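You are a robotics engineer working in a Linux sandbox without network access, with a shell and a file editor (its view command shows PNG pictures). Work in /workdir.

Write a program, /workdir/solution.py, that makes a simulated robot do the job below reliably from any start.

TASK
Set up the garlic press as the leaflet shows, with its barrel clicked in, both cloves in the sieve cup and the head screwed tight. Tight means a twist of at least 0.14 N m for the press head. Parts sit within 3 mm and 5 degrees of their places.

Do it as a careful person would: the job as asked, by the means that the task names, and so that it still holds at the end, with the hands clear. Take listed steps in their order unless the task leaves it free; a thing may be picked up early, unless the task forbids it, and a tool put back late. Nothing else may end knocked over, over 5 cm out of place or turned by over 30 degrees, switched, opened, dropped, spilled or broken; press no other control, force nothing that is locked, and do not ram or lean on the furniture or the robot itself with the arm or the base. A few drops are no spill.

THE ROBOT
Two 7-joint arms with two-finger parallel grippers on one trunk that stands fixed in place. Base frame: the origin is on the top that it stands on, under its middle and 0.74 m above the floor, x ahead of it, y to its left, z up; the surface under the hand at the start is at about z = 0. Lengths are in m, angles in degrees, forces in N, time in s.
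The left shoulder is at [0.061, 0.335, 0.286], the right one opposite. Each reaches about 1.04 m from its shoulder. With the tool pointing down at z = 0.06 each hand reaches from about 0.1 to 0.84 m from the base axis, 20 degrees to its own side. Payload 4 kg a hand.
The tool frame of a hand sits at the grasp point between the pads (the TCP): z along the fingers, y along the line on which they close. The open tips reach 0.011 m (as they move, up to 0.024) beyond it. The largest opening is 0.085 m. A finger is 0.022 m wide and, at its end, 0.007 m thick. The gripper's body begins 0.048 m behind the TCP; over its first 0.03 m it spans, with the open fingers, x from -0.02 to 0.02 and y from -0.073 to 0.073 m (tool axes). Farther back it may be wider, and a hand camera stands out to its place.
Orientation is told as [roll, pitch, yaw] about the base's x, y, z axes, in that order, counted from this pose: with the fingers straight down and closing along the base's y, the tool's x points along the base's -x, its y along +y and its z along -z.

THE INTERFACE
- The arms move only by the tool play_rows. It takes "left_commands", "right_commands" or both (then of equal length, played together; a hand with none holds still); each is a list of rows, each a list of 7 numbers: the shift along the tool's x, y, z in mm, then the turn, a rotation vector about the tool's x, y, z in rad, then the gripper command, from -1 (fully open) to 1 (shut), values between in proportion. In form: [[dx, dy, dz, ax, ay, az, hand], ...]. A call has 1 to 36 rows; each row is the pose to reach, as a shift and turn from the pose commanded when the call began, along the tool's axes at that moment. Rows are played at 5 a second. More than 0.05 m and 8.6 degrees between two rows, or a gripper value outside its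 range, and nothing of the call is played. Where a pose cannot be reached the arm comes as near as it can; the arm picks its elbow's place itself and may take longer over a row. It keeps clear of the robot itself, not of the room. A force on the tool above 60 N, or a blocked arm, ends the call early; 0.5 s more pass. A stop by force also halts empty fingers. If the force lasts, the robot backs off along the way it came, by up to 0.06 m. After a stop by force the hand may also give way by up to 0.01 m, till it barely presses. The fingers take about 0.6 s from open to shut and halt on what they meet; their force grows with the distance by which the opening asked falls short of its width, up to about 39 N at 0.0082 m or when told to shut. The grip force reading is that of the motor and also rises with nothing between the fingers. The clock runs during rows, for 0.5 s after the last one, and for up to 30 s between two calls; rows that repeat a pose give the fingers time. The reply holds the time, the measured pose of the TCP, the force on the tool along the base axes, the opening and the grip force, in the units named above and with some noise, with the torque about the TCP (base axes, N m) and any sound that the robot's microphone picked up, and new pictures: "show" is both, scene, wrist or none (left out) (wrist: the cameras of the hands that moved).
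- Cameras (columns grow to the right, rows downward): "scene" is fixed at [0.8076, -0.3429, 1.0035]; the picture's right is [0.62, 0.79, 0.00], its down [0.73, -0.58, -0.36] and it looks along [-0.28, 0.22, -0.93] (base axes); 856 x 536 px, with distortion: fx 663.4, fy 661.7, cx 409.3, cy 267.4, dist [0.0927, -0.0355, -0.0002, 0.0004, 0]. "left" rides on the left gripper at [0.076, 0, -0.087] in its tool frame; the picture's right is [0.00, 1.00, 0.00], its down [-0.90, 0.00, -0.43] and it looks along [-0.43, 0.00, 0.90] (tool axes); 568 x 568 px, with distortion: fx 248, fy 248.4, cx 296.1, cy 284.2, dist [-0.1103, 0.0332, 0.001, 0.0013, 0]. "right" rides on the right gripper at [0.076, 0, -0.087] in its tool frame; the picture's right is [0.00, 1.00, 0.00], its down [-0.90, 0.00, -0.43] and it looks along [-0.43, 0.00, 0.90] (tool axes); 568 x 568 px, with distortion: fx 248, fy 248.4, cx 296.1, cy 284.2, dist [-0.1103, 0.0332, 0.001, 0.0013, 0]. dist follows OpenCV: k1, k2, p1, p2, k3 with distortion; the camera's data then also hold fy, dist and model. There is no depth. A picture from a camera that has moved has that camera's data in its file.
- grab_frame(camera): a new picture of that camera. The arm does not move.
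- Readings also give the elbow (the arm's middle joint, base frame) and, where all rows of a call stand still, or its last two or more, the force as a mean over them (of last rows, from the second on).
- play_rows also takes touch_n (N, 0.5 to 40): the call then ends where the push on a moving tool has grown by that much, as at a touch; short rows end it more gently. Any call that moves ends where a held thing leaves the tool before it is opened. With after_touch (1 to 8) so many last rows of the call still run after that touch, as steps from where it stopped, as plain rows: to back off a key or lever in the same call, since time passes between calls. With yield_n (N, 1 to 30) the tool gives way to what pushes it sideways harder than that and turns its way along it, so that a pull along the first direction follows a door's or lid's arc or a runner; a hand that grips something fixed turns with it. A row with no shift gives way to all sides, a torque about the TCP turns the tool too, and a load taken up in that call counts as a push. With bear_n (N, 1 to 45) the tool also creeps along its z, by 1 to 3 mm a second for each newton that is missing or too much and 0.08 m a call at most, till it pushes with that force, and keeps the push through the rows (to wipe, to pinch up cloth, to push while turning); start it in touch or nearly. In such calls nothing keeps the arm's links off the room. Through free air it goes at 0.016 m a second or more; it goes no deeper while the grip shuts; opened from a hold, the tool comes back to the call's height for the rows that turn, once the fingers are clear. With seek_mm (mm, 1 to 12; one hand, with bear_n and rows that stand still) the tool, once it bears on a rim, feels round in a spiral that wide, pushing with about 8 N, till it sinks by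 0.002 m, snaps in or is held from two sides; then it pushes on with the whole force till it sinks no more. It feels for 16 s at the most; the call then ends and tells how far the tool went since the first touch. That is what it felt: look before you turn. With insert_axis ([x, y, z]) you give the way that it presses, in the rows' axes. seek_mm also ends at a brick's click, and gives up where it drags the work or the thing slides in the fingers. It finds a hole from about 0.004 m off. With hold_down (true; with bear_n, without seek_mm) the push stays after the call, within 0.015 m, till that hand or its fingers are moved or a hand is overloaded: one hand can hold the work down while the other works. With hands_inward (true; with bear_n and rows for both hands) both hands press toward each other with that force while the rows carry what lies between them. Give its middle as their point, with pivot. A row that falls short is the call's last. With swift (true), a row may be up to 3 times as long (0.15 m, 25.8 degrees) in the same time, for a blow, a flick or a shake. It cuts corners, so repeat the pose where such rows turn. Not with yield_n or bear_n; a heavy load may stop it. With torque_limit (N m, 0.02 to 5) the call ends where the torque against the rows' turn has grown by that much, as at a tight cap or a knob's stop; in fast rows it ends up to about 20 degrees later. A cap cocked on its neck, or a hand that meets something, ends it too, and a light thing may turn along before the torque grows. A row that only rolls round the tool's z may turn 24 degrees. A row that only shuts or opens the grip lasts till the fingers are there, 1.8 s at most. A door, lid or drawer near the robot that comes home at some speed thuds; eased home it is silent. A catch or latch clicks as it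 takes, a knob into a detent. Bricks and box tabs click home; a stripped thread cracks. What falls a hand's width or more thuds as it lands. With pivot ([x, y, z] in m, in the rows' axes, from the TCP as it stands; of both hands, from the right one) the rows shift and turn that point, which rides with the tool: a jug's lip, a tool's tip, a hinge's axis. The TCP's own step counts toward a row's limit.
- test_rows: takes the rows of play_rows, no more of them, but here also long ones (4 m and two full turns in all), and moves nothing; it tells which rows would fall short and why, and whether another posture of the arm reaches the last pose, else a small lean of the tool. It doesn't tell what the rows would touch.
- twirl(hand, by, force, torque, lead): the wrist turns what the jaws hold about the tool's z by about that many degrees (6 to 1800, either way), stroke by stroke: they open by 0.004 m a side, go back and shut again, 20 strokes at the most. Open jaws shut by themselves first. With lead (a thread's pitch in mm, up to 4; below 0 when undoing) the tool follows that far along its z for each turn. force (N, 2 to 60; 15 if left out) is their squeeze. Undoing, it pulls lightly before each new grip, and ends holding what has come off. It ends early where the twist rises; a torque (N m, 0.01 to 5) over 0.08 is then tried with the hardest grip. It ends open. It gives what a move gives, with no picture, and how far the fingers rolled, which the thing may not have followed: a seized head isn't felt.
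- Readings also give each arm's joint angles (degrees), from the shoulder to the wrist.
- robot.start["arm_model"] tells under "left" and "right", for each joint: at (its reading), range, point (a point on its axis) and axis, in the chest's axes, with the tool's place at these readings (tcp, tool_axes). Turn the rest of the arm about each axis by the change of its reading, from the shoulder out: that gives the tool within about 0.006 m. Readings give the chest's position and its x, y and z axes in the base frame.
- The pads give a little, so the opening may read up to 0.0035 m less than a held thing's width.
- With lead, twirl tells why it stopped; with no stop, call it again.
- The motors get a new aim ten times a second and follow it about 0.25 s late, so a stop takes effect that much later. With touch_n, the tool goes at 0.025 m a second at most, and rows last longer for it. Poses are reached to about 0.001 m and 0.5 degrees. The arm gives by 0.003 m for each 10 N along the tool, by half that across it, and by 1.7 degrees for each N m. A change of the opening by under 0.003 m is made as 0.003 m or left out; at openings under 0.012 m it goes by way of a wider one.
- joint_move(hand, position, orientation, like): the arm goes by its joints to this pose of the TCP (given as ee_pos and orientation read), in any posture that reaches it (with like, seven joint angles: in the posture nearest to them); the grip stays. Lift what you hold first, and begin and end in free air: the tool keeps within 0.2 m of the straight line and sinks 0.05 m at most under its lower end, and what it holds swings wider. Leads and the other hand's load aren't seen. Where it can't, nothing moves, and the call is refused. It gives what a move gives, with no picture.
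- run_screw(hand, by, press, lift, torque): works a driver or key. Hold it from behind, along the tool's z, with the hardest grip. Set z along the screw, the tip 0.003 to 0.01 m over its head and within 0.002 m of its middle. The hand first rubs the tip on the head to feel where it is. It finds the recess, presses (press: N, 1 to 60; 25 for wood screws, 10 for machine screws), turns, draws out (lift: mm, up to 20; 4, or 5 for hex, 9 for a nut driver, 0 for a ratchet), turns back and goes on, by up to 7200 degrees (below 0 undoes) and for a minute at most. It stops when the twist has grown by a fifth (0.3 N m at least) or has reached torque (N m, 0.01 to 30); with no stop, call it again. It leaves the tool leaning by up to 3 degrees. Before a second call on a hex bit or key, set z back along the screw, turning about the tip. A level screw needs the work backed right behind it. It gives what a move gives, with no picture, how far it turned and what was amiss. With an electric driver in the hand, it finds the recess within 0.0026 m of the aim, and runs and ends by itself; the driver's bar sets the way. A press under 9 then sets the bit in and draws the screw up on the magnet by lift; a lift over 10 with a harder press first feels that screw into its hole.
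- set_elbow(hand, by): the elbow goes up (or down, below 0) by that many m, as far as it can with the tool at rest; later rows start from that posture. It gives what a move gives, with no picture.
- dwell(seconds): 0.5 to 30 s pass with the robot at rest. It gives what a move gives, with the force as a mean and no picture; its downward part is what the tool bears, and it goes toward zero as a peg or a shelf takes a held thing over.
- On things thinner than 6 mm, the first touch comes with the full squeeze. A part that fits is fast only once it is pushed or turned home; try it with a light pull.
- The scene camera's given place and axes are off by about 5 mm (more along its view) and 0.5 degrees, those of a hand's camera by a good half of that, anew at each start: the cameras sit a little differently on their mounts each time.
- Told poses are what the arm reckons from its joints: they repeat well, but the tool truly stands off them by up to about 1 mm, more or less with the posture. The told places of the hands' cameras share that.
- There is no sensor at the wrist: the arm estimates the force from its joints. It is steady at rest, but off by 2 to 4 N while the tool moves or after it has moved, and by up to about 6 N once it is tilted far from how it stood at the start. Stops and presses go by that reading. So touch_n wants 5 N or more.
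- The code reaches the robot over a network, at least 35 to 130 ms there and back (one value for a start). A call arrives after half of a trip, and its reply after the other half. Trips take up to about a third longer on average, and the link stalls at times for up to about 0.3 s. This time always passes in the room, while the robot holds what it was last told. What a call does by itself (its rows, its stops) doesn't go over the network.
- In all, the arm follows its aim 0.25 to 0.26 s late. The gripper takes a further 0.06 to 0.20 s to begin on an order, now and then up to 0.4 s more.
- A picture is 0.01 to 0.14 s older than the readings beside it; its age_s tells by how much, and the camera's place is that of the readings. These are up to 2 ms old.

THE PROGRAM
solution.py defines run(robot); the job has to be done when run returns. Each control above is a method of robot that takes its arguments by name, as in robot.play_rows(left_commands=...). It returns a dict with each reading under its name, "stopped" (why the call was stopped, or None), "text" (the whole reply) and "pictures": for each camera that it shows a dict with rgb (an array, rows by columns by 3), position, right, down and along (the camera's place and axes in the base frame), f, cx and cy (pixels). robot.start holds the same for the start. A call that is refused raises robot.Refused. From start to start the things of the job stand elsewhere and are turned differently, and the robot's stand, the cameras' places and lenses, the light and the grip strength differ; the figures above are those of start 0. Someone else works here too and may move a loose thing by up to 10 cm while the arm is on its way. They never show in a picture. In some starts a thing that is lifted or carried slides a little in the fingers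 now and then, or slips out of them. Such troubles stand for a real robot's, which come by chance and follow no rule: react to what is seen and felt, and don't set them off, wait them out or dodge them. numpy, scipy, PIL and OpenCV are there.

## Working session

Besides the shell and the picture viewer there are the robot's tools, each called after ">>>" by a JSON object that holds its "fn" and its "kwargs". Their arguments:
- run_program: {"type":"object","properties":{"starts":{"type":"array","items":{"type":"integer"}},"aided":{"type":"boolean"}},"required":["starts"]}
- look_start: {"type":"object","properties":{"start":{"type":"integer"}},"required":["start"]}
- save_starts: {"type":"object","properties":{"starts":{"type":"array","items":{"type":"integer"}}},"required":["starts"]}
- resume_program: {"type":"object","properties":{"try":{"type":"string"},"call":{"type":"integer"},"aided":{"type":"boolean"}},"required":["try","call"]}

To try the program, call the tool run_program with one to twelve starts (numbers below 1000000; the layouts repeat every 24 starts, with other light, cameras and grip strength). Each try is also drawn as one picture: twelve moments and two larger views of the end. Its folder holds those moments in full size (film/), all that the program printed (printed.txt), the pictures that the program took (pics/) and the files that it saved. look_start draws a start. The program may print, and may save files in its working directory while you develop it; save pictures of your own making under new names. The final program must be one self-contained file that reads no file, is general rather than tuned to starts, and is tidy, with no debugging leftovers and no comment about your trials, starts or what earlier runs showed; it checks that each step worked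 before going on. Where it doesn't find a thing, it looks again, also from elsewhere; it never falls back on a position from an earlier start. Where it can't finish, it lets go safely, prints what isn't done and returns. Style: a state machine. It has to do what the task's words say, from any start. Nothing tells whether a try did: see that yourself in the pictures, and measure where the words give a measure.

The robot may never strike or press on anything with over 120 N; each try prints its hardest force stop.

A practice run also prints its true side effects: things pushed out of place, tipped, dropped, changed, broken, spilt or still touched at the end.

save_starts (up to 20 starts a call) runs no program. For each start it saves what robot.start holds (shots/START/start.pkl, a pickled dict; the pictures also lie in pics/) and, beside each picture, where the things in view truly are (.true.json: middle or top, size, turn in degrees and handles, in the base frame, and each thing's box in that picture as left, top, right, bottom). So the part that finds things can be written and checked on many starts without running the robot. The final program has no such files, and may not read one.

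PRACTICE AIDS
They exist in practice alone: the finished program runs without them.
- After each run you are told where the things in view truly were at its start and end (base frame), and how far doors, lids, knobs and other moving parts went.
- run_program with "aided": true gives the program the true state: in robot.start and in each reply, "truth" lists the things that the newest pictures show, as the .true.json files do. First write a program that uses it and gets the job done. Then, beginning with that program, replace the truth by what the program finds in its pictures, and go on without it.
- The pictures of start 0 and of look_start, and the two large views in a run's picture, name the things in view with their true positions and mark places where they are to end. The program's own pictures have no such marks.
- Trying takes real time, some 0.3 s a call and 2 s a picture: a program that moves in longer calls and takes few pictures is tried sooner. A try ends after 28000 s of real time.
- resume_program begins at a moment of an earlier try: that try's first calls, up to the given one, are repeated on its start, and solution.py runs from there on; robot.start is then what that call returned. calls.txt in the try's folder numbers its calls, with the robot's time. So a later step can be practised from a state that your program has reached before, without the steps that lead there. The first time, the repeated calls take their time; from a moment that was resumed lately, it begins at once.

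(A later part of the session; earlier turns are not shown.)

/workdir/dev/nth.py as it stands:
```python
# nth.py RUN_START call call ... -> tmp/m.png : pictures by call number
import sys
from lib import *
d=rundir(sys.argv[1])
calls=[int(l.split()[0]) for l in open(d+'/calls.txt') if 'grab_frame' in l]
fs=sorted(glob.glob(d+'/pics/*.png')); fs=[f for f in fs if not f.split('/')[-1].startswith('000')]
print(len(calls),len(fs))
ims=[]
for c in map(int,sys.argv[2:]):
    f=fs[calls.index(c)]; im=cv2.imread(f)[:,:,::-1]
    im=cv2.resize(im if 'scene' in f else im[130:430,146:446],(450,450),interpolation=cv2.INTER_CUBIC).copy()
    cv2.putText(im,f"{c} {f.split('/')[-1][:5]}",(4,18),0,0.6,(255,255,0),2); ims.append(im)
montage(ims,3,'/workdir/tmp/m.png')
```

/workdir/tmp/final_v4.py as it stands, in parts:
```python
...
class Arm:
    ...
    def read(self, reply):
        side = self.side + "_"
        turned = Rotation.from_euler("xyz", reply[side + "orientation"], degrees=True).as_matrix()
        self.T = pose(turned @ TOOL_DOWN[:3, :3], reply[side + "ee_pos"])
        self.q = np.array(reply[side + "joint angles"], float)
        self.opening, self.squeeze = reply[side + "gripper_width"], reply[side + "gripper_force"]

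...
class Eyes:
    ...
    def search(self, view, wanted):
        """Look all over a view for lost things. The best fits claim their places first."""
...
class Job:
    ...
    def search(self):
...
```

View /workdir/tmp/m1.png

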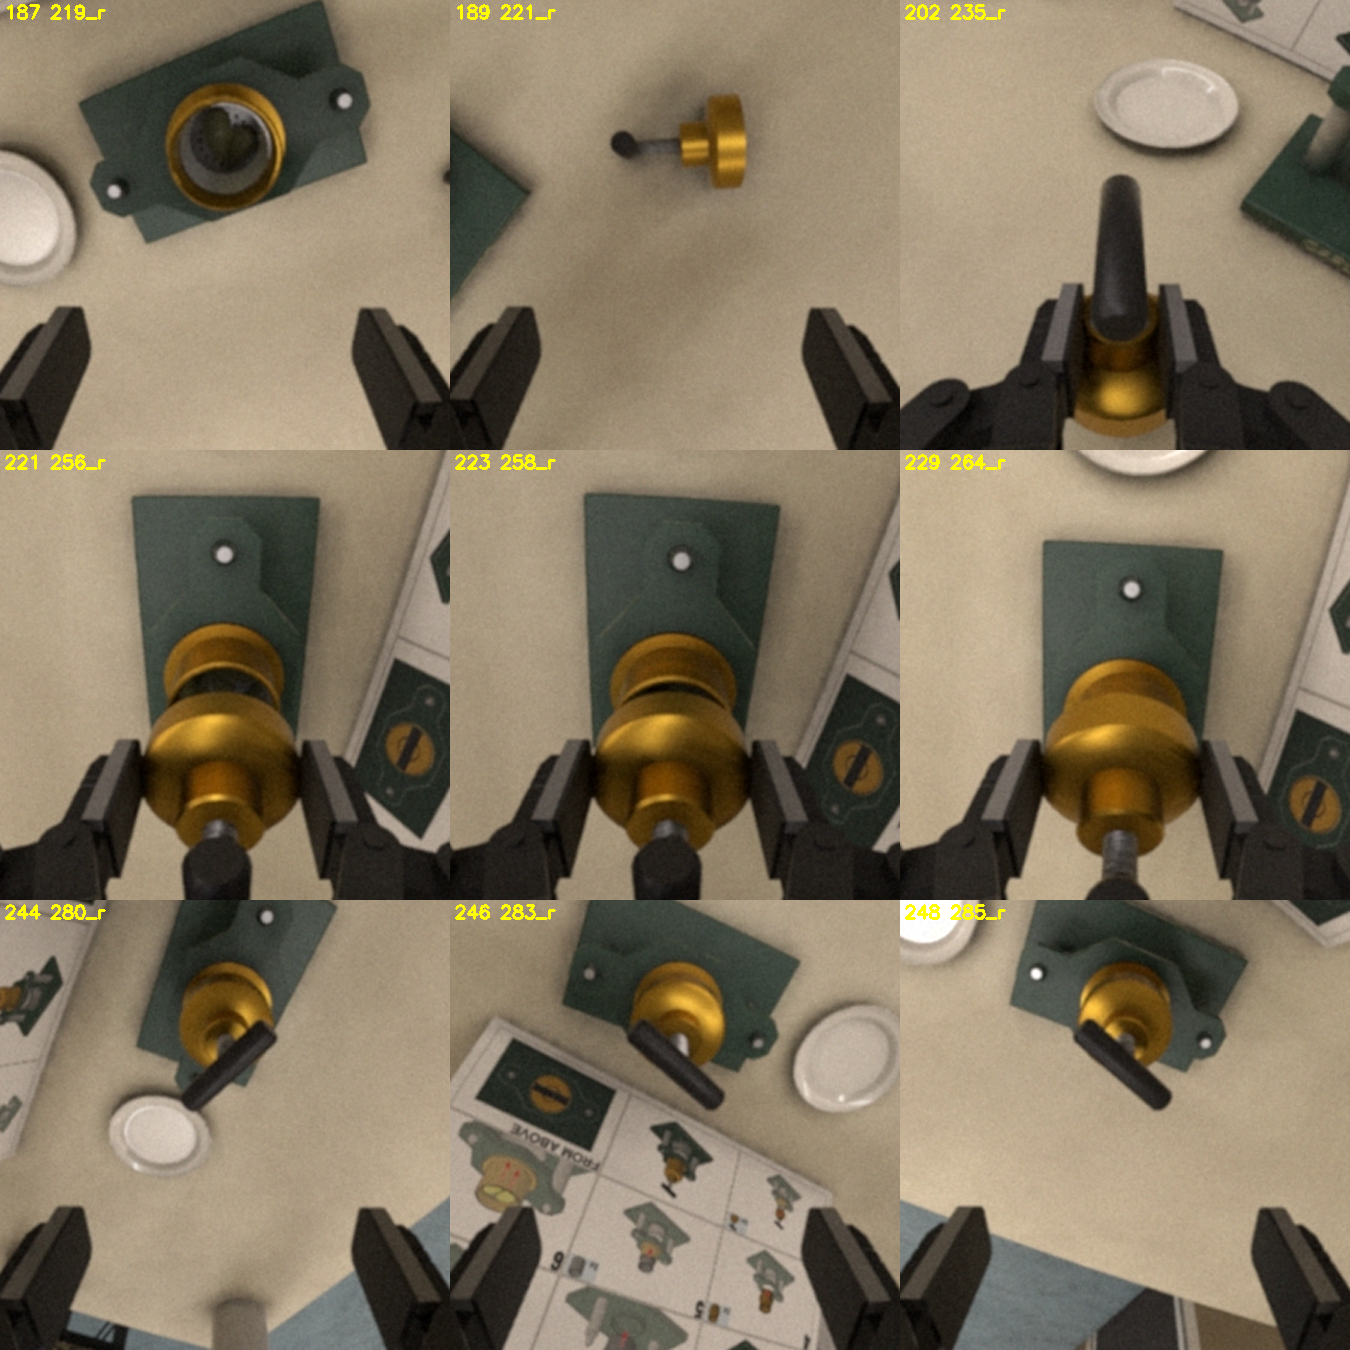

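```bash
cd /workdir; grep -n "def in_hand" -A48 src/f_eyes.py; for r in 080 081 082 083; do for d in runs/${r}_start*; do echo "== $d"; awk '/STATE FIT head/{f=1} f&&/STATE FASTEN/{exit} f' $d/log.txt | grep -E "in_hand|touch_n" | tail -3 | cut -c1-210; done; done 2>/dev/null | head -70
```

```text
142:    def in_hand(self, view, arm, twisted=False):
143-        """Whether the held thing is seen between the pads. Notes if it has slid down and tipped
144-        there or, if it may be `twisted`, has turned between them."""
145-        thing = arm.load
146-        if thing.kind == "clove":
147-            return True
148-        if twisted:
149-            starts, spread = arm.T @ turn(2, np.arange(8, -50, -8)) @ arm.hold, self.TWISTED
150-        else:
151-            starts, spread = [raised(thing.T, -drop) for drop in (0, 0.004, 0.009)], self.IN_HAND
152-            starts += [*(arm.T @ turn(1, [-10, 10]) @ arm.hold)]
153-        parts, screens = [(thing.shape, FLAT)], self.in_front(thing)
154-        found = max((fit([view], parts, T, spread, arm.T, screens, 6)[0] for T in starts), key=lambda f: f.merit)
155-        unmoved = fit([view], parts, thing.T, np.zeros(6), arm.T, screens, 0)[0]
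156-        seen = max(found.match, unmoved.match) > 0.38
157-        if seen and (twisted or unmoved.merit < 0.7 * found.merit):
158-            arm.hold, thing.T = inv(arm.T) @ found.T, found.T
159-        return seen
160-
161-    def calibrate(self, arm, views):
162-        """Work out how the camera sits on its mount, from views of the stand."""
163-        stand = self.room.things["stand"]
164-        found, correction = fit(views, self.room.parts(stand), stand.T, reach=14, play=self.MOUNT_PLAY)
165-        if found.match < 0.5:
166-            raise Trouble("the views of the stand don't agree")
167-        arm.mount, arm.calibrated = arm.mount @ correction, True
168-        self.room.put(stand, found.T, 0.001)
169-        for view in views:
170-            view.T, view.error = view.T @ correction, 0.004
171-            self.update(view)
172-
173-    def measure_leaflet(self, view):
174-        """Note exactly where the leaflet stands. Returns whether the view showed it well enough."""
175-        leaflet = self.room.things["leaflet"]
176-        view.screens = [screen for screen in view.screens if screen[0] is not leaflet.shape]
177-        found = fit([view], self.room.parts(leaflet), leaflet.T, screens=self.in_front(leaflet), reach=14)[0]
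178-        good = found.match > 0.6 and found.firm > 0.4 and found.seen > 0.3
179-        if good:
180-            self.room.put(leaflet, found.T, 0.004)
181-        return good
182-
183-    def garlic(self, view):
184-        """The share of the sieve cup's floor that garlic covers. Its wall is left out: it mirrors the cloves."""
185-        floor = np.insert(np.vstack([ring(r / 1000, 4 * r) for r in range(1, 18, 2)]), 2, 0.009, 1)
186-        return sample(view.tints["olive"], view.project(apply(self.room.things["sieve cup"].T, floor))).mean()
187-
188-    def is_in_place(self, view, part):
189-        """Whether a seated part is seen where the record has it."""
190-        screens = self.in_front(part)
== runs/080_start161
[204  372.6]       in_hand True m0.80 s0.69 M3.2 m0.79 s0.68 M3.1 vs nominal [ 0.6  0.3 -0.2  0.   0.  -0.2] (520.6,-36.9,130.1) lean0.1 yaw-170.5 
[204  372.6]       in_hand True m0.78 s0.72 M3.1 m0.79 s0.68 M3.1 vs nominal [ 1.2  0.4 -0.3  0.   0.  -0.3] (520.0,-36.9,130.2) lean0.1 yaw-170.4 
[206  378.6]     play_ r 5 {'touch_n': 8} [521.2, -37.1, 134.4] [0.1, 0.1, 9.4] F [0.7, 0.4, 1.2] Mz -0.03 w 0.0539 48.2 q7 144.5 
== runs/080_start162
[237  445.0]       in_hand True m0.85 s0.71 M3.5 m0.84 s0.70 M3.4 vs nominal [ 0.3 -0.  -0.  -0.   0.1  0.3] (600.5,-176.1,128.8) lean0.2 yaw9.1 
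[237  445.0]       in_hand True m0.82 s0.71 M3.4 m0.84 s0.70 M3.4 vs nominal [ 0.3 -0.  -0.2 -0.   0.1  0.3] (600.5,-176.1,129.0) lean0.2 yaw9.1 
[239  449.5]     play_ r 5 {'touch_n': 8} [600.3, -176.8, 134.6] [-0.2, 0.0, -170.6] F [-1.5, 1.2, 4.2] Mz 0.23 w 0.054 42.4 q7 -5.8 
== runs/080_start163
[241  480.1]       in_hand True m0.77 s0.69 M2.9 m0.74 s0.69 M2.8 vs nominal [ 0.1 -0.   0.1  0.  -0.1  0.1] (621.2,-217.7,129.7) lean0.2 yaw17.1 
[241  480.1]       in_hand True m0.74 s0.69 M2.8 m0.74 s0.69 M2.8 vs nominal [ 0.  -0.   0.  -0.  -0.1 -0. ] (621.1,-217.8,129.8) lean0.2 yaw17.2 
[243  485.0]     play_ r 5 {'touch_n': 8} [621.4, -218.0, 134.2] [0.1, 0.3, -162.9] F [-2.1, 0.5, 3.3] Mz 0.16 w 0.0536 36.2 q7 5.6 
== runs/080_start164
[216  393.3]       in_hand True m0.80 s0.72 M3.3 m0.79 s0.73 M3.3 vs nominal [ 1.  -0.1  0.3  0.   0.2 -0.3] (581.1,-198.9,129.8) lean0.3 yaw98.1 
[216  393.3]       in_hand True m0.80 s0.73 M3.3 m0.79 s0.73 M3.3 vs nominal [ 1.2 -0.2  0.2  0.   0.2 -0.3] (581.1,-199.1,129.9) lean0.3 yaw98.1 
[218  398.8]     play_ r 5 {'touch_n': 8} [580.9, -197.7, 134.6] [0.2, 0.0, 97.8] F [-0.9, -1.6, 3.3] Mz 0.02 w 0.054 45.9 q7 -95.8 
== runs/081_start165
[199  345.4]       in_hand True m0.79 s0.67 M3.0 m0.79 s0.67 M3.0 vs nominal [ 0.1 -0.1  1.6 -0.   0.3  1. ] (528.8,-9.5,129.7) lean0.1 yaw-163.5 
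[199  345.4]       in_hand True m0.79 s0.68 M3.0 m0.79 s0.67 M3.0 vs nominal [ 0.5 -0.1  1.7 -0.   0.3  0.2] (528.4,-9.6,129.6) lean0.1 yaw-162.7 
[201  350.4]     play_ r 5 {'touch_n': 8} [528.8, -9.0, 135.5] [0.1, -0.3, 17.0] F [-1.1, -0.9, 3.8] Mz 0.17 w 0.0541 47.3 q7 151.5 
== runs/081_start166
[214  403.6]       in_hand True m0.82 s0.68 M3.2 m0.78 s0.69 M3.0 vs nominal [-0.3 -0.1 -0.1  0.  -0.1  0.3] (258.6,54.5,129.7) lean0.3 yaw84.3 
[214  403.6]       in_hand True m0.80 s0.68 M3.0 m0.78 s0.69 M3.0 vs nominal [-0.2 -0.1 -0.  -0.  -0.1 -0.1] (258.5,54.4,129.6) lean0.3 yaw84.7 
[216  408.6]     play_ l 5 {'touch_n': 8} [259.1, 54.5, 134.2] [0.1, 0.3, 84.1] F [0.8, 1.0, 3.5] Mz 0.07 w 0.054 44.2 q7 42.1 
== runs/081_start167
[202  370.8]       in_hand True m0.79 s0.72 M3.2 m0.77 s0.72 M3.1 vs nominal [ 0.4  0.1  0.4  0.  -0.1  0.7] (456.0,-178.9,129.8) lean0.2 yaw60.6 
[202  370.8]       in_hand True m0.82 s0.71 M3.3 m0.77 s0.72 M3.1 vs nominal [ 0.6  0.2  0.4 -0.  -0.1 -1. ] (455.9,-179.1,129.8) lean0.2 yaw62.3 
[204  375.9]     play_ r 5 {'touch_n': 8} [456.4, -177.5, 134.1] [0.0, -0.1, 59.9] F [-0.6, 0.8, 1.2] Mz -0.01 w 0.054 44.6 q7 -139.7 
== runs/081_start168
[219  415.5]       in_hand True m0.78 s0.68 M3.1 m0.78 s0.68 M3.0 vs nominal [-0.2  0.3  0.8 -0.   0.   0.1] (450.5,-69.6,130.1) lean0.2 yaw100.0 
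[219  415.5]       in_hand True m0.78 s0.68 M3.0 m0.78 s0.68 M3.0 vs nominal [0.1 0.3 0.8 0.  0.  0. ] (450.4,-69.3,130.1) lean0.2 yaw100.1 
[221  420.9]     play_ r 5 {'touch_n': 8} [450.3, -70.3, 135.2] [0.0, 0.0, -79.9] F [0.2, -2.2, 4.5] Mz 0.24 w 0.054 42.7 q7 66.2 
== runs/082_start169
[240  497.1]       in_hand True m0.82 s0.67 M3.1 m0.86 s0.68 M3.5 vs nominal [-0.2 -0.1  0.1  0.   0.1 -0.2] (451.0,-216.0,129.7) lean0.1 yaw88.1 
[240  497.1]       in_hand True m0.85 s0.67 M3.4 m0.86 s0.68 M3.5 vs nominal [-0.1 -0.1 -0.3  0.   0.1 -0.5] (451.0,-216.0,130.1) lean0.1 yaw88.4 
[242  503.0]     play_ r 5 {'touch_n': 8} [451.9, -215.4, 134.5] [-0.1, -0.2, -92.7] F [1.2, 0.4, -1.6] Mz -0.16 w 0.0541 37.2 q7 69.7 stopped in row 5 (right hand): the force on the tool changed
== runs/082_start170
[288  636.6]       in_hand True m0.81 s0.75 M3.5 m0.81 s0.75 M3.5 vs nominal [ 0.8 -0.1  0.7  0.  -0.   0.4] (195.6,-42.3,130.0) lean0.1 yaw107.1 
[288  636.6]       in_hand True m0.80 s0.75 M3.4 m0.81 s0.75 M3.5 vs nominal [ 1.  -0.1  0.4  0.  -0.   0.5] (195.6,-42.4,130.3) lean0.1 yaw107.0 
[290  642.5]     play_ l 5 {'touch_n': 8} [194.9, -41.3, 135.4] [0.0, -0.1, 107.5] F [-1.0, 0.2, 3.0] Mz 0.24 w 0.054 45.3 q7 3.7 
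== runs/082_start171
[242  428.1]       in_hand True m0.83 s0.66 M3.1 m0.83 s0.66 M3.2 vs nominal [-0.8 -0.   0.4  0.   0.1 -0.1] (560.4,-181.3,128.6) lean0.1 yaw174.6 
[242  428.1]       in_hand True m0.83 s0.66 M3.2 m0.83 s0.66 M3.2 vs nominal [-0.8 -0.   0.6  0.   0.1 -0.1] (560.3,-181.2,128.5) lean0.1 yaw174.6 
[244  434.1]     play_ r 5 {'touch_n': 8} [562.1, -181.1, 134.7] [0.0, 0.0, 175.0] F [0.2, -1.3, 3.0] Mz 0.07 w 0.054 36.7 q7 -20.8 
== runs/082_start172
[254  478.4]       in_hand True m0.84 s0.65 M3.2 m0.85 s0.65 M3.2 vs nominal [-0.4  0.1 -0.   0.   0.  -0.3] (228.4,6.4,129.4) lean0.1 yaw105.1 
[254  478.4]       in_hand True m0.84 s0.65 M3.2 m0.85 s0.65 M3.2 vs nominal [-0.5  0.1 -0.1  0.   0.  -0.9] (228.4,6.5,129.5) lean0.1 yaw105.7 
[256  483.9]     play_ l 5 {'touch_n': 8} [228.2, 6.3, 134.0] [-0.1, 0.1, 104.3] F [1.0, 0.2, 1.5] Mz 0.24 w 0.0536 41.5 q7 12.6 
== runs/083_start173
[269  579.9]       in_hand True m0.78 s0.71 M3.1 m0.76 s0.70 M3.0 vs nominal [ 1.1 -0.1 -0.4  0.   0.1 -0.1] (221.3,26.6,129.1) lean0.0 yaw-180.0 
[269  579.9]       in_hand True m0.78 s0.71 M3.1 m0.76 s0.70 M3.0 vs nominal [ 1.4 -0.2 -0.5 -0.   0.1  0.2] (221.0,26.5,129.1) lean0.0 yaw179.7 
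[271  584.3]     play_ r 5 {'touch_n': 8} [222.6, 26.5, 133.7] [-0.1, -0.1, 0.4] F [-0.3, -0.8, 2.6] Mz -0.14 w 0.0536 49.2 q7 93.5 
== runs/083_start174
[307  603.3]       in_hand True m0.79 s0.69 M3.1 m0.79 s0.70 M3.1 vs nominal [ 0.5  0.5  0.2  0.   0.  -0.2] (483.5,-92.8,129.1) lean0.0 yaw1.0 
[307  603.3]       in_hand True m0.81 s0.70 M3.2 m0.79 s0.70 M3.1 vs nominal [ 0.5  0.5  0.4  0.   0.  -0. ] (483.5,-92.8,129.0) lean0.0 yaw0.8 
[309  608.3]     play_ r 5 {'touch_n': 8} [483.3, -93.0, 134.5] [0.1, 0.0, -178.8] F [0.2, -0.5, -2.1] Mz 0.19 w 0.0538 42.0 q7 -27.8 stopped in row 5 (right hand): the force on the tool changed
== runs/083_start175
[204  369.3]       in_hand True m0.79 s0.73 M3.3 m0.79 s0.73 M3.2 vs nominal [ 0.5  0.2  0.8  0.  -0.1  0.6] (218.2,21.6,129.8) lean0.2 yaw15.3 
[204  369.3]       in_hand True m0.78 s0.73 M3.2 m0.79 s0.73 M3.2 vs nominal [ 0.9  0.2  0.7  0.  -0.1  0.9] (217.9,21.5,129.9) lean0.2 yaw15.0 
[206  374.5]     play_ l 5 {'touch_n': 8} [219.8, 22.4, 135.2] [0.1, 0.1, 16.8] F [-3.6, 0.6, 3.8] Mz 0.11 w 0.054 38.7 q7 101.2 
== runs/083_start176
[203  387.8]       in_hand True m0.81 s0.71 M3.3 m0.81 s0.69 M3.2 vs nominal [ 0.8 -0.   0.4 -0.  -0.   0.7] (509.7,-172.2,130.5) lean0.0 yaw106.9 
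[203  387.8]       in_hand True m0.81 s0.70 M3.2 m0.81 s0.69 M3.2 vs nominal [ 1.  -0.   0.4 -0.  -0.   0.7] (509.7,-172.4,130.5) lean0.0 yaw106.9 
[205  393.6]     play_ r 5 {'touch_n': 8} [508.0, -171.7, 134.9] [-0.2, 0.0, 107.1] F [-0.9, 0.6, 2.0] Mz 0.21 w 0.054 48.4 q7 -92.2 
```

```bash
cd /workdir && cat > dev/heads.py <<'E'
import glob,re
for d in sorted(glob.glob('/workdir/runs/0[4-8]*')):
    try: L=open(d+'/log.txt').read().splitlines()
    except: continue
    on=False; prev=None
    for l in L:
        if 'STATE' in l: on='STATE FIT head' in l
        m=re.match(r'\[\s*(\d+)\s+([\d.]+)\]',l)
        if on and ("touch_n" in l or 'seek' in l):
            z=re.search(r'\[[-\d.]+, [-\d.]+, ([-\d.]+)\] (\[.*?\]) F (\[.*?\]) Mz (\S+)',l)
            if 'stopped' in l or 'seek' in l: print(d[-12:],m[1],'dt',round(float(m[2])-prev,1),'z',z[1],'F',z[3],z[4],l[l.find('q7')+9:][:70])
        if m and 'play_' in l: prev=float(m[2])
E
python dev/heads.py; grep -l "STATE FIT head" runs/0[4-8]*/log.txt | wc -l
cat > solution.py <<'E'
def show(tag, r):
    s = 'right' if r['right_gripper_force'] > r['left_gripper_force'] else 'left'
    print(tag, r[s+'_ee_pos'], r[s+'_orientation'], 'F', r[s+'_force'], 'M', r[s+'_moment'], r[s+'_gripper_width'], r.get('stopped'), [l for l in r['text'].splitlines() if 'heard' in l])
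    return s
def run(robot):
    s = show('start', robot.start)
    k = s + '_commands'
    show('dwell', robot.dwell(seconds=1))
    show('bear8', robot.play_rows(**{k: [[0,0,0,0,0,0,1]]*5}, bear_n=8))
    show('dwell', robot.dwell(seconds=1))
    show('up2', robot.play_rows(**{k: [[0,0,-1,0,0,0,1],[0,0,-2,0,0,0,1],[0,0,-2,0,0,0,1],[0,0,-2,0,0,0,1]]}))
    show('up2', robot.play_rows(**{k: [[0,0,-1,0,0,0,1],[0,0,-2,0,0,0,1],[0,0,-2,0,0,0,1],[0,0,-2,0,0,0,1]]}))
    for i in range(3):
        show('cw40', robot.play_rows(**{k: [[0,0,0,0,0,0.14*j,1] for j in (1,2,3,4,5,5)]}, bear_n=8, torque_limit=0.6))
E
```

```text
/040_start22 333 dt 1.7 z 135.2 F [-1.5, 0.7, -2.6] 0.23 topped in row 5 (left hand): the force on the tool changed 
042_start100 260 dt 1.6 z 134.3 F [-0.7, 1.6, -2.6] -0.02 topped in row 5 (right hand): the force on the tool changed
042_start101 238 dt 1.7 z 134.3 F [1.4, 1.0, -2.0] 0.18 stopped in row 5 (right hand): the force on the tool changed
043_start106 233 dt 1.8 z 134.9 F [1.1, -2.3, -2.3] 0.07 opped in row 5 (left hand): the force on the tool changed 
048_start121 202 dt 1.7 z 134.6 F [0.1, -0.2, -1.2] 0.18 topped in row 5 (right hand): the force on the tool changed
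049_start122 274 dt 2.1 z 134.3 F [1.2, -0.7, -3.1] 0.13 opped in row 5 (left hand): the force on the tool changed 
055_start132 233 dt 1.7 z 134.6 F [0.2, 0.4, -2.3] 0.16 topped in row 5 (left hand): the force on the tool changed 
s/071_start9 562 dt 1.6 z 134.6 F [1.8, 0.5, -3.3] -0.03 topped in row 5 (left hand): the force on the tool changed 
082_start169 242 dt 1.8 z 134.5 F [1.2, 0.4, -1.6] -0.16 topped in row 5 (right hand): the force on the tool changed
083_start174 309 dt 1.6 z 134.5 F [0.2, -0.5, -2.1] 0.19 stopped in row 5 (right hand): the force on the tool changed
72
```

>>> {"fn": "resume_program", "kwargs": {"try": "088_start185", "call": 225}}

```text
start 185: the program ran to its end; ended at 425 s after 8 calls; force stops 0; side effects: press head is still touched; picture: runs/089_start185/film.png
truly, at the start (base frame, m): press stand middle [0.521, -0.037, 0.044], turned 6.0 degrees; steel catch cup middle [0.394, -0.17, 0.016], turned 122.0 degrees; press yoke middle [0.76, -0.328, 0.005], turned 179.0 degrees; steel sieve cup middle [0.833, -0.014, 0.022], turned 94.0 degrees; plump garlic clove middle [0.322, -0.057, 0.011], turned -4.0 degrees; plump garlic clove middle [0.36, -0.055, 0.011], turned 12.0 degrees; brass barrel middle [0.568, -0.231, 0.029], turned 123.0 degrees; press head middle [0.697, -0.13, 0.027], turned 70.0 degrees; leaflet middle [0.442, 0.173, 0.133], turned -2.0 degrees; white saucer middle [0.343, -0.057, 0.008], turned 3.0 degrees
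truly, at the end (base frame, m): press stand middle [0.521, -0.037, 0.044], turned 6.0 degrees; steel catch cup middle [0.521, -0.037, 0.031], turned 128.0 degrees; press yoke middle [0.521, -0.037, 0.075], turned -174.0 degrees; steel sieve cup middle [0.521, -0.036, 0.083], turned 128.0 degrees; plump garlic clove middle [0.518, -0.032, 0.071], turned -6.0 degrees; plump garlic clove middle [0.527, -0.042, 0.071], turned 110.0 degrees; brass barrel middle [0.521, -0.037, 0.087], turned -172.0 degrees; press head middle [0.52, -0.043, 0.146], turned -110.0 degrees; leaflet middle [0.442, 0.173, 0.133], turned -2.0 degrees; white saucer middle [0.343, -0.057, 0.008], turned 3.0 degrees
start [0.5217, -0.0374, 0.1406] [0.3, 0.5, 10.2] F [0.9, -0.8, 0.1] M [0.21, 0.05, 0.06] 0.0541 stopped in row 5 (right hand): the force on the tool changed by as much as was asked; the commanded pose now lies on the row's line, as far along as the tool got []
dwell [0.5217, -0.0374, 0.141] [0.3, 0.5, 10.2] F [0.8, -0.7, 0.1] M [0.19, 0.04, 0.06] 0.0541 None []
bear8 [0.5221, -0.0373, 0.1405] [0.3, 0.3, 10.2] F [0.0, -1.2, 5.3] M [0.14, 0.1, 0.19] 0.0541 None []
dwell [0.5221, -0.0373, 0.1405] [0.3, 0.3, 10.2] F [0.2, -1.1, 5.3] M [0.15, 0.13, 0.18] 0.0541 None []
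up2 [0.5222, -0.0373, 0.1405] [0.3, 0.4, 10.2] F [1.0, -0.6, 2.4] M [0.18, 0.11, 0.18] 0.0541 None []
up2 [0.5215, -0.0377, 0.1414] [0.3, 0.5, 10.2] F [1.1, -1.1, -0.5] M [0.16, 0.2, 0.05] 0.0541 None []
cw40 [0.5221, -0.0375, 0.1401] [0.0, 0.4, -30.0] F [-0.1, -1.7, 7.2] M [0.07, 0.27, 0.06] 0.0541 None []
cw40 [0.5219, -0.0372, 0.1396] [-0.3, 0.0, -70.2] F [-0.4, -1.1, 5.4] M [-0.03, -0.09, 0.06] 0.0541 None []
cw40 [0.5228, -0.0365, 0.1388] [-0.2, 0.0, -110.1] F [1.5, -0.3, 6.0] M [0.02, 0.2, -0.02] 0.0541 None []
```

>>> {"fn": "resume_program", "kwargs": {"try": "088_start188", "call": 268}}

```text
start 188: the program ran to its end; ended at 500 s after 8 calls; force stops 0; side effects: press head is still touched; picture: runs/090_start188/film.png
truly, at the start (base frame, m): press stand middle [0.581, -0.199, 0.044], turned -85.0 degrees; steel catch cup middle [0.259, -0.044, 0.016], turned 0.0 degrees; press yoke middle [0.768, -0.155, 0.005], turned 98.0 degrees; steel sieve cup middle [0.808, -0.302, 0.022], turned 9.0 degrees; plump garlic clove middle [0.345, -0.21, 0.011], turned -38.0 degrees; plump garlic clove middle [0.377, -0.23, 0.011], turned -22.0 degrees; brass barrel middle [0.532, 0.039, 0.029], turned 72.0 degrees; press head middle [0.858, -0.012, 0.027], turned 161.0 degrees; leaflet middle [0.58, 0.198, 0.133], turned -1.0 degrees; white saucer middle [0.362, -0.221, 0.008], turned -31.0 degrees
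truly, at the end (base frame, m): press stand middle [0.581, -0.199, 0.044], turned -85.0 degrees; steel catch cup middle [0.581, -0.2, 0.031], turned 94.0 degrees; press yoke middle [0.581, -0.2, 0.075], turned 95.0 degrees; plump garlic clove middle [0.575, -0.196, 0.072], turned 159.0 degrees; plump garlic clove middle [0.588, -0.206, 0.07], turned -25.0 degrees; brass barrel middle [0.581, -0.2, 0.087], turned -27.0 degrees; press head middle [0.574, -0.198, 0.147], turned -22.0 degrees; white saucer middle [0.362, -0.221, 0.008], turned -31.0 degrees; leaflet middle [0.58, 0.198, 0.133], turned -1.0 degrees
start [0.5809, -0.2003, 0.1425] [-0.2, 0.4, 98.4] F [-0.4, 0.3, -2.5] M [0.06, -0.29, 0.08] 0.054 stopped in row 4 (right hand): the force on the tool changed by as much as was asked; the commanded pose now lies on the row's line, as far along as the tool got []
dwell [0.5808, -0.2002, 0.1428] [-0.2, 0.4, 98.4] F [-0.3, 0.4, -2.7] M [0.05, -0.29, 0.08] 0.054 None []
bear8 [0.581, -0.2003, 0.1403] [-0.1, 0.4, 98.5] F [-2.0, -0.2, 5.5] M [-0.08, -0.14, 0.17] 0.054 None []
dwell [0.5811, -0.2003, 0.1401] [0.0, 0.4, 98.5] F [-1.9, -0.3, 5.4] M [-0.08, -0.11, 0.17] 0.054 None []
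up2 [0.581, -0.2003, 0.14] [0.0, 0.4, 98.5] F [-0.8, 0.2, 2.2] M [-0.07, -0.19, 0.16] 0.054 None []
up2 [0.581, -0.2001, 0.14] [-0.2, 0.4, 98.4] F [0.0, 0.6, -0.3] M [-0.02, -0.24, 0.14] 0.054 None []
cw40 [0.5806, -0.1999, 0.1385] [-0.6, 0.0, 58.4] F [-1.7, 1.1, 5.5] M [-0.12, -0.09, 0.15] 0.054 None []
cw40 [0.5811, -0.2001, 0.138] [-0.1, -0.3, 18.5] F [-0.8, -0.6, 6.5] M [0.22, -0.02, 0.11] 0.054 None []
cw40 [0.5811, -0.201, 0.138] [0.0, -0.6, -21.9] F [1.3, 0.5, 6.6] M [-0.01, -0.03, 0.0] 0.054 None []
```

```bash
cd /workdir; python dev/build.py; cat dev/lib.py; sed -n 1,60p src/f_eyes.py
```

```text
2442 lines
# offline access to the sources
import glob,json,pickle,sys,time
for _f in sorted(glob.glob('/workdir/src/*.py')):
    exec(compile(open(_f).read(),_f,'exec'),globals())
np.set_printoptions(precision=4,suppress=True,linewidth=200)
def start(n): return pickle.load(open(f'/workdir/shots/{n}/start.pkl','rb'))
def loadpic(path):
    d=json.load(open(path[:-4]+'.json')); d['rgb']=cv2.imread(path)[:,:,::-1].copy(); return d
NAMES={'press stand':'stand','steel catch cup':'catch cup','press yoke':'yoke','steel sieve cup':'sieve cup','brass barrel':'barrel','press head':'head','leaflet':'leaflet','white saucer':'saucer','plump garlic clove':'clove'}
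def truth(n):
    out={}
    for cam in ('left','right','scene'):
        k=0
        for t in json.load(open(f'/workdir/shots/{n}/pics/000_{cam}.true.json'))['things']:
            name=NAMES.get(t['name'])
            if name=='leaflet' and abs(t['centre'][2]-0.133)>0.01: continue
            if name=='clove':
                if any(np.allclose(t['centre'],o['centre']) for o in out.values()): continue
                name='second clove' if 'first clove' in out else 'first clove'
            if name: out[name]=t
    return out
def true_pose(name,t):
    c=np.array(t['centre']); R=turn(2,t['yaw'])
    if name=='head': R=R@turn(1,90)
    if 'clove' in name: R=R@turn(2,90)
    sh=SHAPES['clove' if 'clove' in name else name]
    return shift(*c)@R@shift(*-sh.middle)
class FakeRobot:
    class Refused(Exception): pass
    def __init__(s,st): s.start=st
def montage(ims,cols,out):
    h=max(i.shape[0] for i in ims); w=max(i.shape[1] for i in ims); rows=(len(ims)+cols-1)//cols
    M=np.zeros((rows*h,cols*w,3),np.uint8)
    for k,i in enumerate(ims): M[k//cols*h:k//cols*h+i.shape[0],k%cols*w:k%cols*w+i.shape[1]]=i
    cv2.imwrite(out,M[:,:,::-1])
def classmap(v):
    col={'green':(0,255,0),'brass':(255,128,0),'pale':(0,128,255),'garlic':(255,255,0)}
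    im=sum(v.tints[k][...,None]*np.array(c) for k,c in col.items())+v.table[...,None]*70
    fr=cv2.resize(v.free.astype(np.uint8),tuple(v.size),interpolation=0)
    im=np.clip(im,0,255)*(0.35+0.65*fr[...,None])
    return im.astype(np.uint8)
def wrist_view(path,opening=85,extra=()):
    p=loadpic(path); side='left' if 'left' in path else 'right'
    st=start(0); a=Arm(FakeRobot(st),side,None)
    T=camera_pose(p); tool=T@inv(a.mount)
    v=View(p,T,[(hand_shape(opening),tool,0.002)]+list(extra)); v.tool=tool
    return v
def overlay(im,v,shape,T,col=(255,0,0),k=1):
    P,D,_,_=outline(v,[(shape,FLAT)],T)
    for u in v.project(apply(T,P)): cv2.circle(im,tuple(np.round((u*k+(k-1)/2)*16).astype(int)),8 if k==1 else 14,col,-1,cv2.LINE_AA,4)
def robot_screens(st,cam):
    rb=FakeRobot(st); arms=[Arm(rb,s,None) for s in('left','right')]
    screens=[(MAST,np.eye(4),0.01)]
    for a in arms:
        b=a.chain.balls(*a.chain.forward(a.q[None])[:2])[0]; b=np.vstack([b[0]*[1,1,0.2],b]); B=np.r_[0.055,BALLS]
        if a.side==cam: screens+=[(Balls(b[:LINKS],B[:LINKS]),np.eye(4),0.005),(hand_shape(85),a.T,0.002)]
        else: screens.append((Balls(b,B),np.eye(4),0.005))
    return screens
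def true_room(n,doubt=0.001):
    st=start(n); rb=FakeRobot(st); arms=[Arm(rb,s,None) for s in('left','right')]; room=Room(arms)
    tr={}
    for m in (n%24,n%24+24):
        if m<40: tr.update(truth(m))
    for k,t in tr.items():
        T=true_pose(k,t)
        if 'clove' in k: T[2,3]=0.0112
        else: T[2,3]-=apply(T,room.things[k].shape.points)[:,2].min()
        room.put(room.things[k],T,0.01 if k=='leaflet' else doubt)
    return room
def set_q(arm,q): arm.q=np.array(q,float); arm.T=arm.chain.forward(arm.q[None])[0][0]

def rundir(r): return r if '/' in str(r) else glob.glob(f'/workdir/runs/{int(str(r).split("_")[0]):03d}_start{str(r).split("_")[1] if "_" in str(r) else "*"}')[0]
def looks(r): return pickle.load(open(rundir(r)+'/looks.pkl','rb'))
def picfile(r,n):
    d=rundir(r); return [f for f in sorted(glob.glob(d+'/pics/*.png'),key=lambda f:int(f.split('/')[-1].split('_')[0])) if '/000_' not in f][looks(r)[n]['order']-len(looks(r))]
def moment(r,n):
    """room, eyes, arm, view as at picture n of a run"""
    d=rundir(r); L=looks(r)[n]; st=pickle.load(open(d+'/calls.pkl','rb'))[0][2]
    rb=FakeRobot(st); arms=[Arm(rb,s,None) for s in('left','right')]; room=Room(arms)
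    for k,t in L['things'].items(): room.things[k].__dict__.update(t)
    for a,x in zip(arms,L['arms']): a.__dict__.update(x); a.load=x['load'] and room.things[x['load']]
    arm={'left':arms[0],'right':arms[1]}.get(L['side'])
    v=View(loadpic(picfile(r,n)),L['T'],room.screens(arm)); v.error=L['error']; v.truth=L['truth']
    return room,Eyes(rb,room),arm,v
def showfit(v,parts,T,screens=(),size=400,margin=1.25):
    """zoomed crop; green = supported edge points, red = unsupported"""
    P,D,_,_=outline(v,parts,T,screens); u,nrm=v.across(apply(T,P),D@T[:3,:3].T)
    miss,clear=v.nearest_edges(u,nrm,1.5); sup=clear*ramp(np.abs(miss),1.6,0.8)
    c=(u.min(0)+u.max(0))/2; half=np.ptp(u,axis=0).max()/2*margin; k=size/2/half
    M=np.array([[k,0,size/2-k*c[0]],[0,k,size/2-k*c[1]]]); im=cv2.warpAffine(v.rgb.astype(np.uint8),M,(size,size),flags=cv2.INTER_CUBIC); raw=im.copy()
    for p,s_ in zip(u@M[:,:2].T+M[:,2],sup): cv2.circle(im,tuple(np.round(p*16).astype(int)),18,(int(255*(1-s_)),int(255*s_),0),-1,cv2.LINE_AA,4)
    return raw,im
def job_at(r,n,state=None):
    d=rundir(r); st=pickle.load(open(d+'/calls.pkl','rb'))[0][2]
    snap=[x for x in pickle.load(open(d+'/snaps.pkl','rb')) if x[0]==n and (not state or x[1]==state)][0]
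    job=Job(FakeRobot(st)); dd=pickle.loads(snap[2])
    def live(x):
        if isinstance(x, tuple) and x and isinstance(x[0], str):
            if x[0] == '@arm': return next(a for a in job.arms if a.side == x[1])
            if x[0] == '@thing': return job.things[x[1]]
            if x[0] == '@nt': return globals()[x[1]](*[live(v) for v in x[2]])
            if x[0] == '@counter': return Counter({live(k): v for k, v in x[1]})
        return [live(v) for v in x] if isinstance(x, list) else x
    for o, f in [(job, dd['job']), (job.planner, dd['planner']), *zip(job.arms, dd['arms']), *((job.things[k], f) for k, f in dd['things'].items())]:
        o.__dict__.update({k: live(v) for k, v in f.items()})
    return job


class Eyes:
    """Takes pictures and keeps the room's record of the things up to date."""

    AREA = np.array([(-0.1, -0.62), (1.08, 0.6)])
    IN_HAND = np.array([0.002, 0, 0.003, 0, 0.04, 0])
    TWISTED = np.array([0.001, 0.001, 0.001, 0, 0, 0.2])
    ASKEW = np.array([0.01, 0.01, 0.005, 0.2, 0.2, 0.3])
    PERCHED = np.array([0.01, 0.01, 0.01, 0.3, 0.3, 0.3])
    MOUNT_PLAY = np.array([0.004, 0.004, 0.004, 0.01, 0.01, 0.01])

    def __init__(self, robot, room):
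        self.robot, self.room = robot, room

    def look(self, arm=None):
        """A new view from an arm's camera, or from the scene camera."""
        camera = arm.side if arm else "scene"
        picture = self.robot.grab_frame(camera=camera)["pictures"][camera]
        view = View(picture, arm.T @ arm.mount if arm else camera_pose(picture), self.room.screens(arm))
        view.error = (0.004 if arm.calibrated else 0.03) if arm else 0.02
        return view

    def in_front(self, thing):
        """What may hide a thing."""
        return [(t.shape, t.T, min(t.doubt, 0.003)) for t in self.room.known((thing,))
                if not t.lost and t.kind not in ("leaflet", "saucer") and not (t.seated and thing.kind == "stand")]

    def note(self, view, thing, T):
        """Take over a pose, unless the record holds a better one that agrees with it."""
        T = self.right_way_round(view, thing, T) if thing.kind == "sieve cup" else T
        way = view.T[:3, 3] - T[:3, 3]
        doubt = view.error * np.linalg.norm(way) / max(unit(way)[2], 0.3)
        if thing.lost or doubt < 1.5 * thing.doubt or gap(thing.T, T)[0] > 2 * doubt + 0.002:
            self.room.put(thing, T, doubt)

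    def right_way_round(self, view, cup, T):
        """The sieve cup has the same outline either way round; a ring of 18 holes marks its bottom.
        Where the view can't tell, the cup is taken to point as it did."""
        eye = view.T[:3, 3]
        both = T, T @ shift(z=cup.shape.high[2]) @ OVER
        bottom_near, mouth_near = sorted(both, key=lambda T: (eye - T[:3, 3]) @ T[:3, 2])
        circles = np.insert(ring(0.0137, 72), 2, 0, 1) + 0.0005 * lattice(range(-3, 4), range(-3, 4), [0])[:, None]
        shades = sample(view.detail, view.project(apply(bottom_near, circles)))[..., 0]
        power = np.abs(np.fft.rfft(shades) / 72) ** 2
        if np.max(power[:, 18] / (power[:, np.r_[8:15, 22:29]].mean(1) + 1e-6)) > 36:
            return bottom_near
        end = bottom_near[:3, 3]
        facing = unit(eye - end) @ mouth_near[:3, 2]
        through = facing > 0.8 and lean(mouth_near) > 45        # holes that show the table hardly stand out
        if view.scale(end) * facing > 550 and not through and view.shows(end[None], self.in_front(cup))[0]:
            return mouth_near
        before = UP if cup.T is None else cup.T[:3, 2]
        return max((bottom_near, mouth_near), key=lambda T: T[:3, 2] @ (before + 0.1 * UP))

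    def follow(self, view, thing):
        """Look for a thing where the record has it. True: it is there. False: it is gone.
        None: this view can't tell."""
        scale, screens = view.scale(thing.middle()), self.in_front(thing)
        if scale * thing.shape.radius < 8 or thing.shape.radius < 0.05 and not view.shows(thing.middle()[None])[0]:
```

>>> {"fn": "run_program", "kwargs": {"starts": [185,188], "aided": true}}

```text
start 185: the program ran to its end; ended at 584 s after 312 calls; force stops 0; side effects: none; picture: runs/091_start185/film.png
truly, at the start (base frame, m): press stand middle [0.521, -0.037, 0.044], turned 6.0 degrees; steel catch cup middle [0.394, -0.17, 0.016], turned 122.0 degrees; press yoke middle [0.76, -0.328, 0.005], turned 179.0 degrees; steel sieve cup middle [0.833, -0.014, 0.022], turned 94.0 degrees; plump garlic clove middle [0.322, -0.057, 0.011], turned -4.0 degrees; plump garlic clove middle [0.36, -0.055, 0.011], turned 12.0 degrees; brass barrel middle [0.568, -0.231, 0.029], turned 123.0 degrees; press head middle [0.697, -0.13, 0.027], turned 70.0 degrees; leaflet middle [0.442, 0.173, 0.133], turned -2.0 degrees; white saucer middle [0.343, -0.057, 0.008], turned 3.0 degrees
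truly, at the end (base frame, m): press stand middle [0.521, -0.037, 0.044], turned 6.0 degrees; steel catch cup middle [0.521, -0.037, 0.031], turned 158.0 degrees; press yoke middle [0.521, -0.037, 0.075], turned -174.0 degrees; brass barrel middle [0.521, -0.037, 0.087], turned -176.0 degrees; press head middle [0.521, -0.037, 0.14], turned 9.0 degrees
Setback: the barrel slipped out of the fingers.
Setback: the barrel has popped out of its catch.
The garlic press is set up.
calls 312 robot 584s cpu 127s wall 704s

start 188: the program ran to its end; ended at 589 s after 320 calls; force stops 0; side effects: none; picture: runs/091_start188/film.png
truly, at the start (base frame, m): press stand middle [0.581, -0.199, 0.044], turned -85.0 degrees; steel catch cup middle [0.259, -0.044, 0.016], turned 0.0 degrees; press yoke middle [0.768, -0.155, 0.005], turned 98.0 degrees; steel sieve cup middle [0.808, -0.302, 0.022], turned 9.0 degrees; plump garlic clove middle [0.345, -0.21, 0.011], turned -38.0 degrees; plump garlic clove middle [0.377, -0.23, 0.011], turned -22.0 degrees; brass barrel middle [0.532, 0.039, 0.029], turned 72.0 degrees; press head middle [0.858, -0.012, 0.027], turned 161.0 degrees; leaflet middle [0.58, 0.198, 0.133], turned -1.0 degrees; white saucer middle [0.362, -0.221, 0.008], turned -31.0 degrees
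truly, at the end (base frame, m): press stand middle [0.581, -0.199, 0.044], turned -85.0 degrees; steel catch cup middle [0.581, -0.199, 0.031], turned 95.0 degrees; press yoke middle [0.581, -0.199, 0.075], turned 95.0 degrees; brass barrel middle [0.581, -0.199, 0.087], turned 33.0 degrees; press head middle [0.581, -0.199, 0.14], turned -84.0 degrees
Setback: the head slipped out of the fingers.
Setback: the head has moved.
Setback: the head slipped out of the fingers.
The garlic press is set up.
calls 320 robot 589s cpu 127s wall 668s
```

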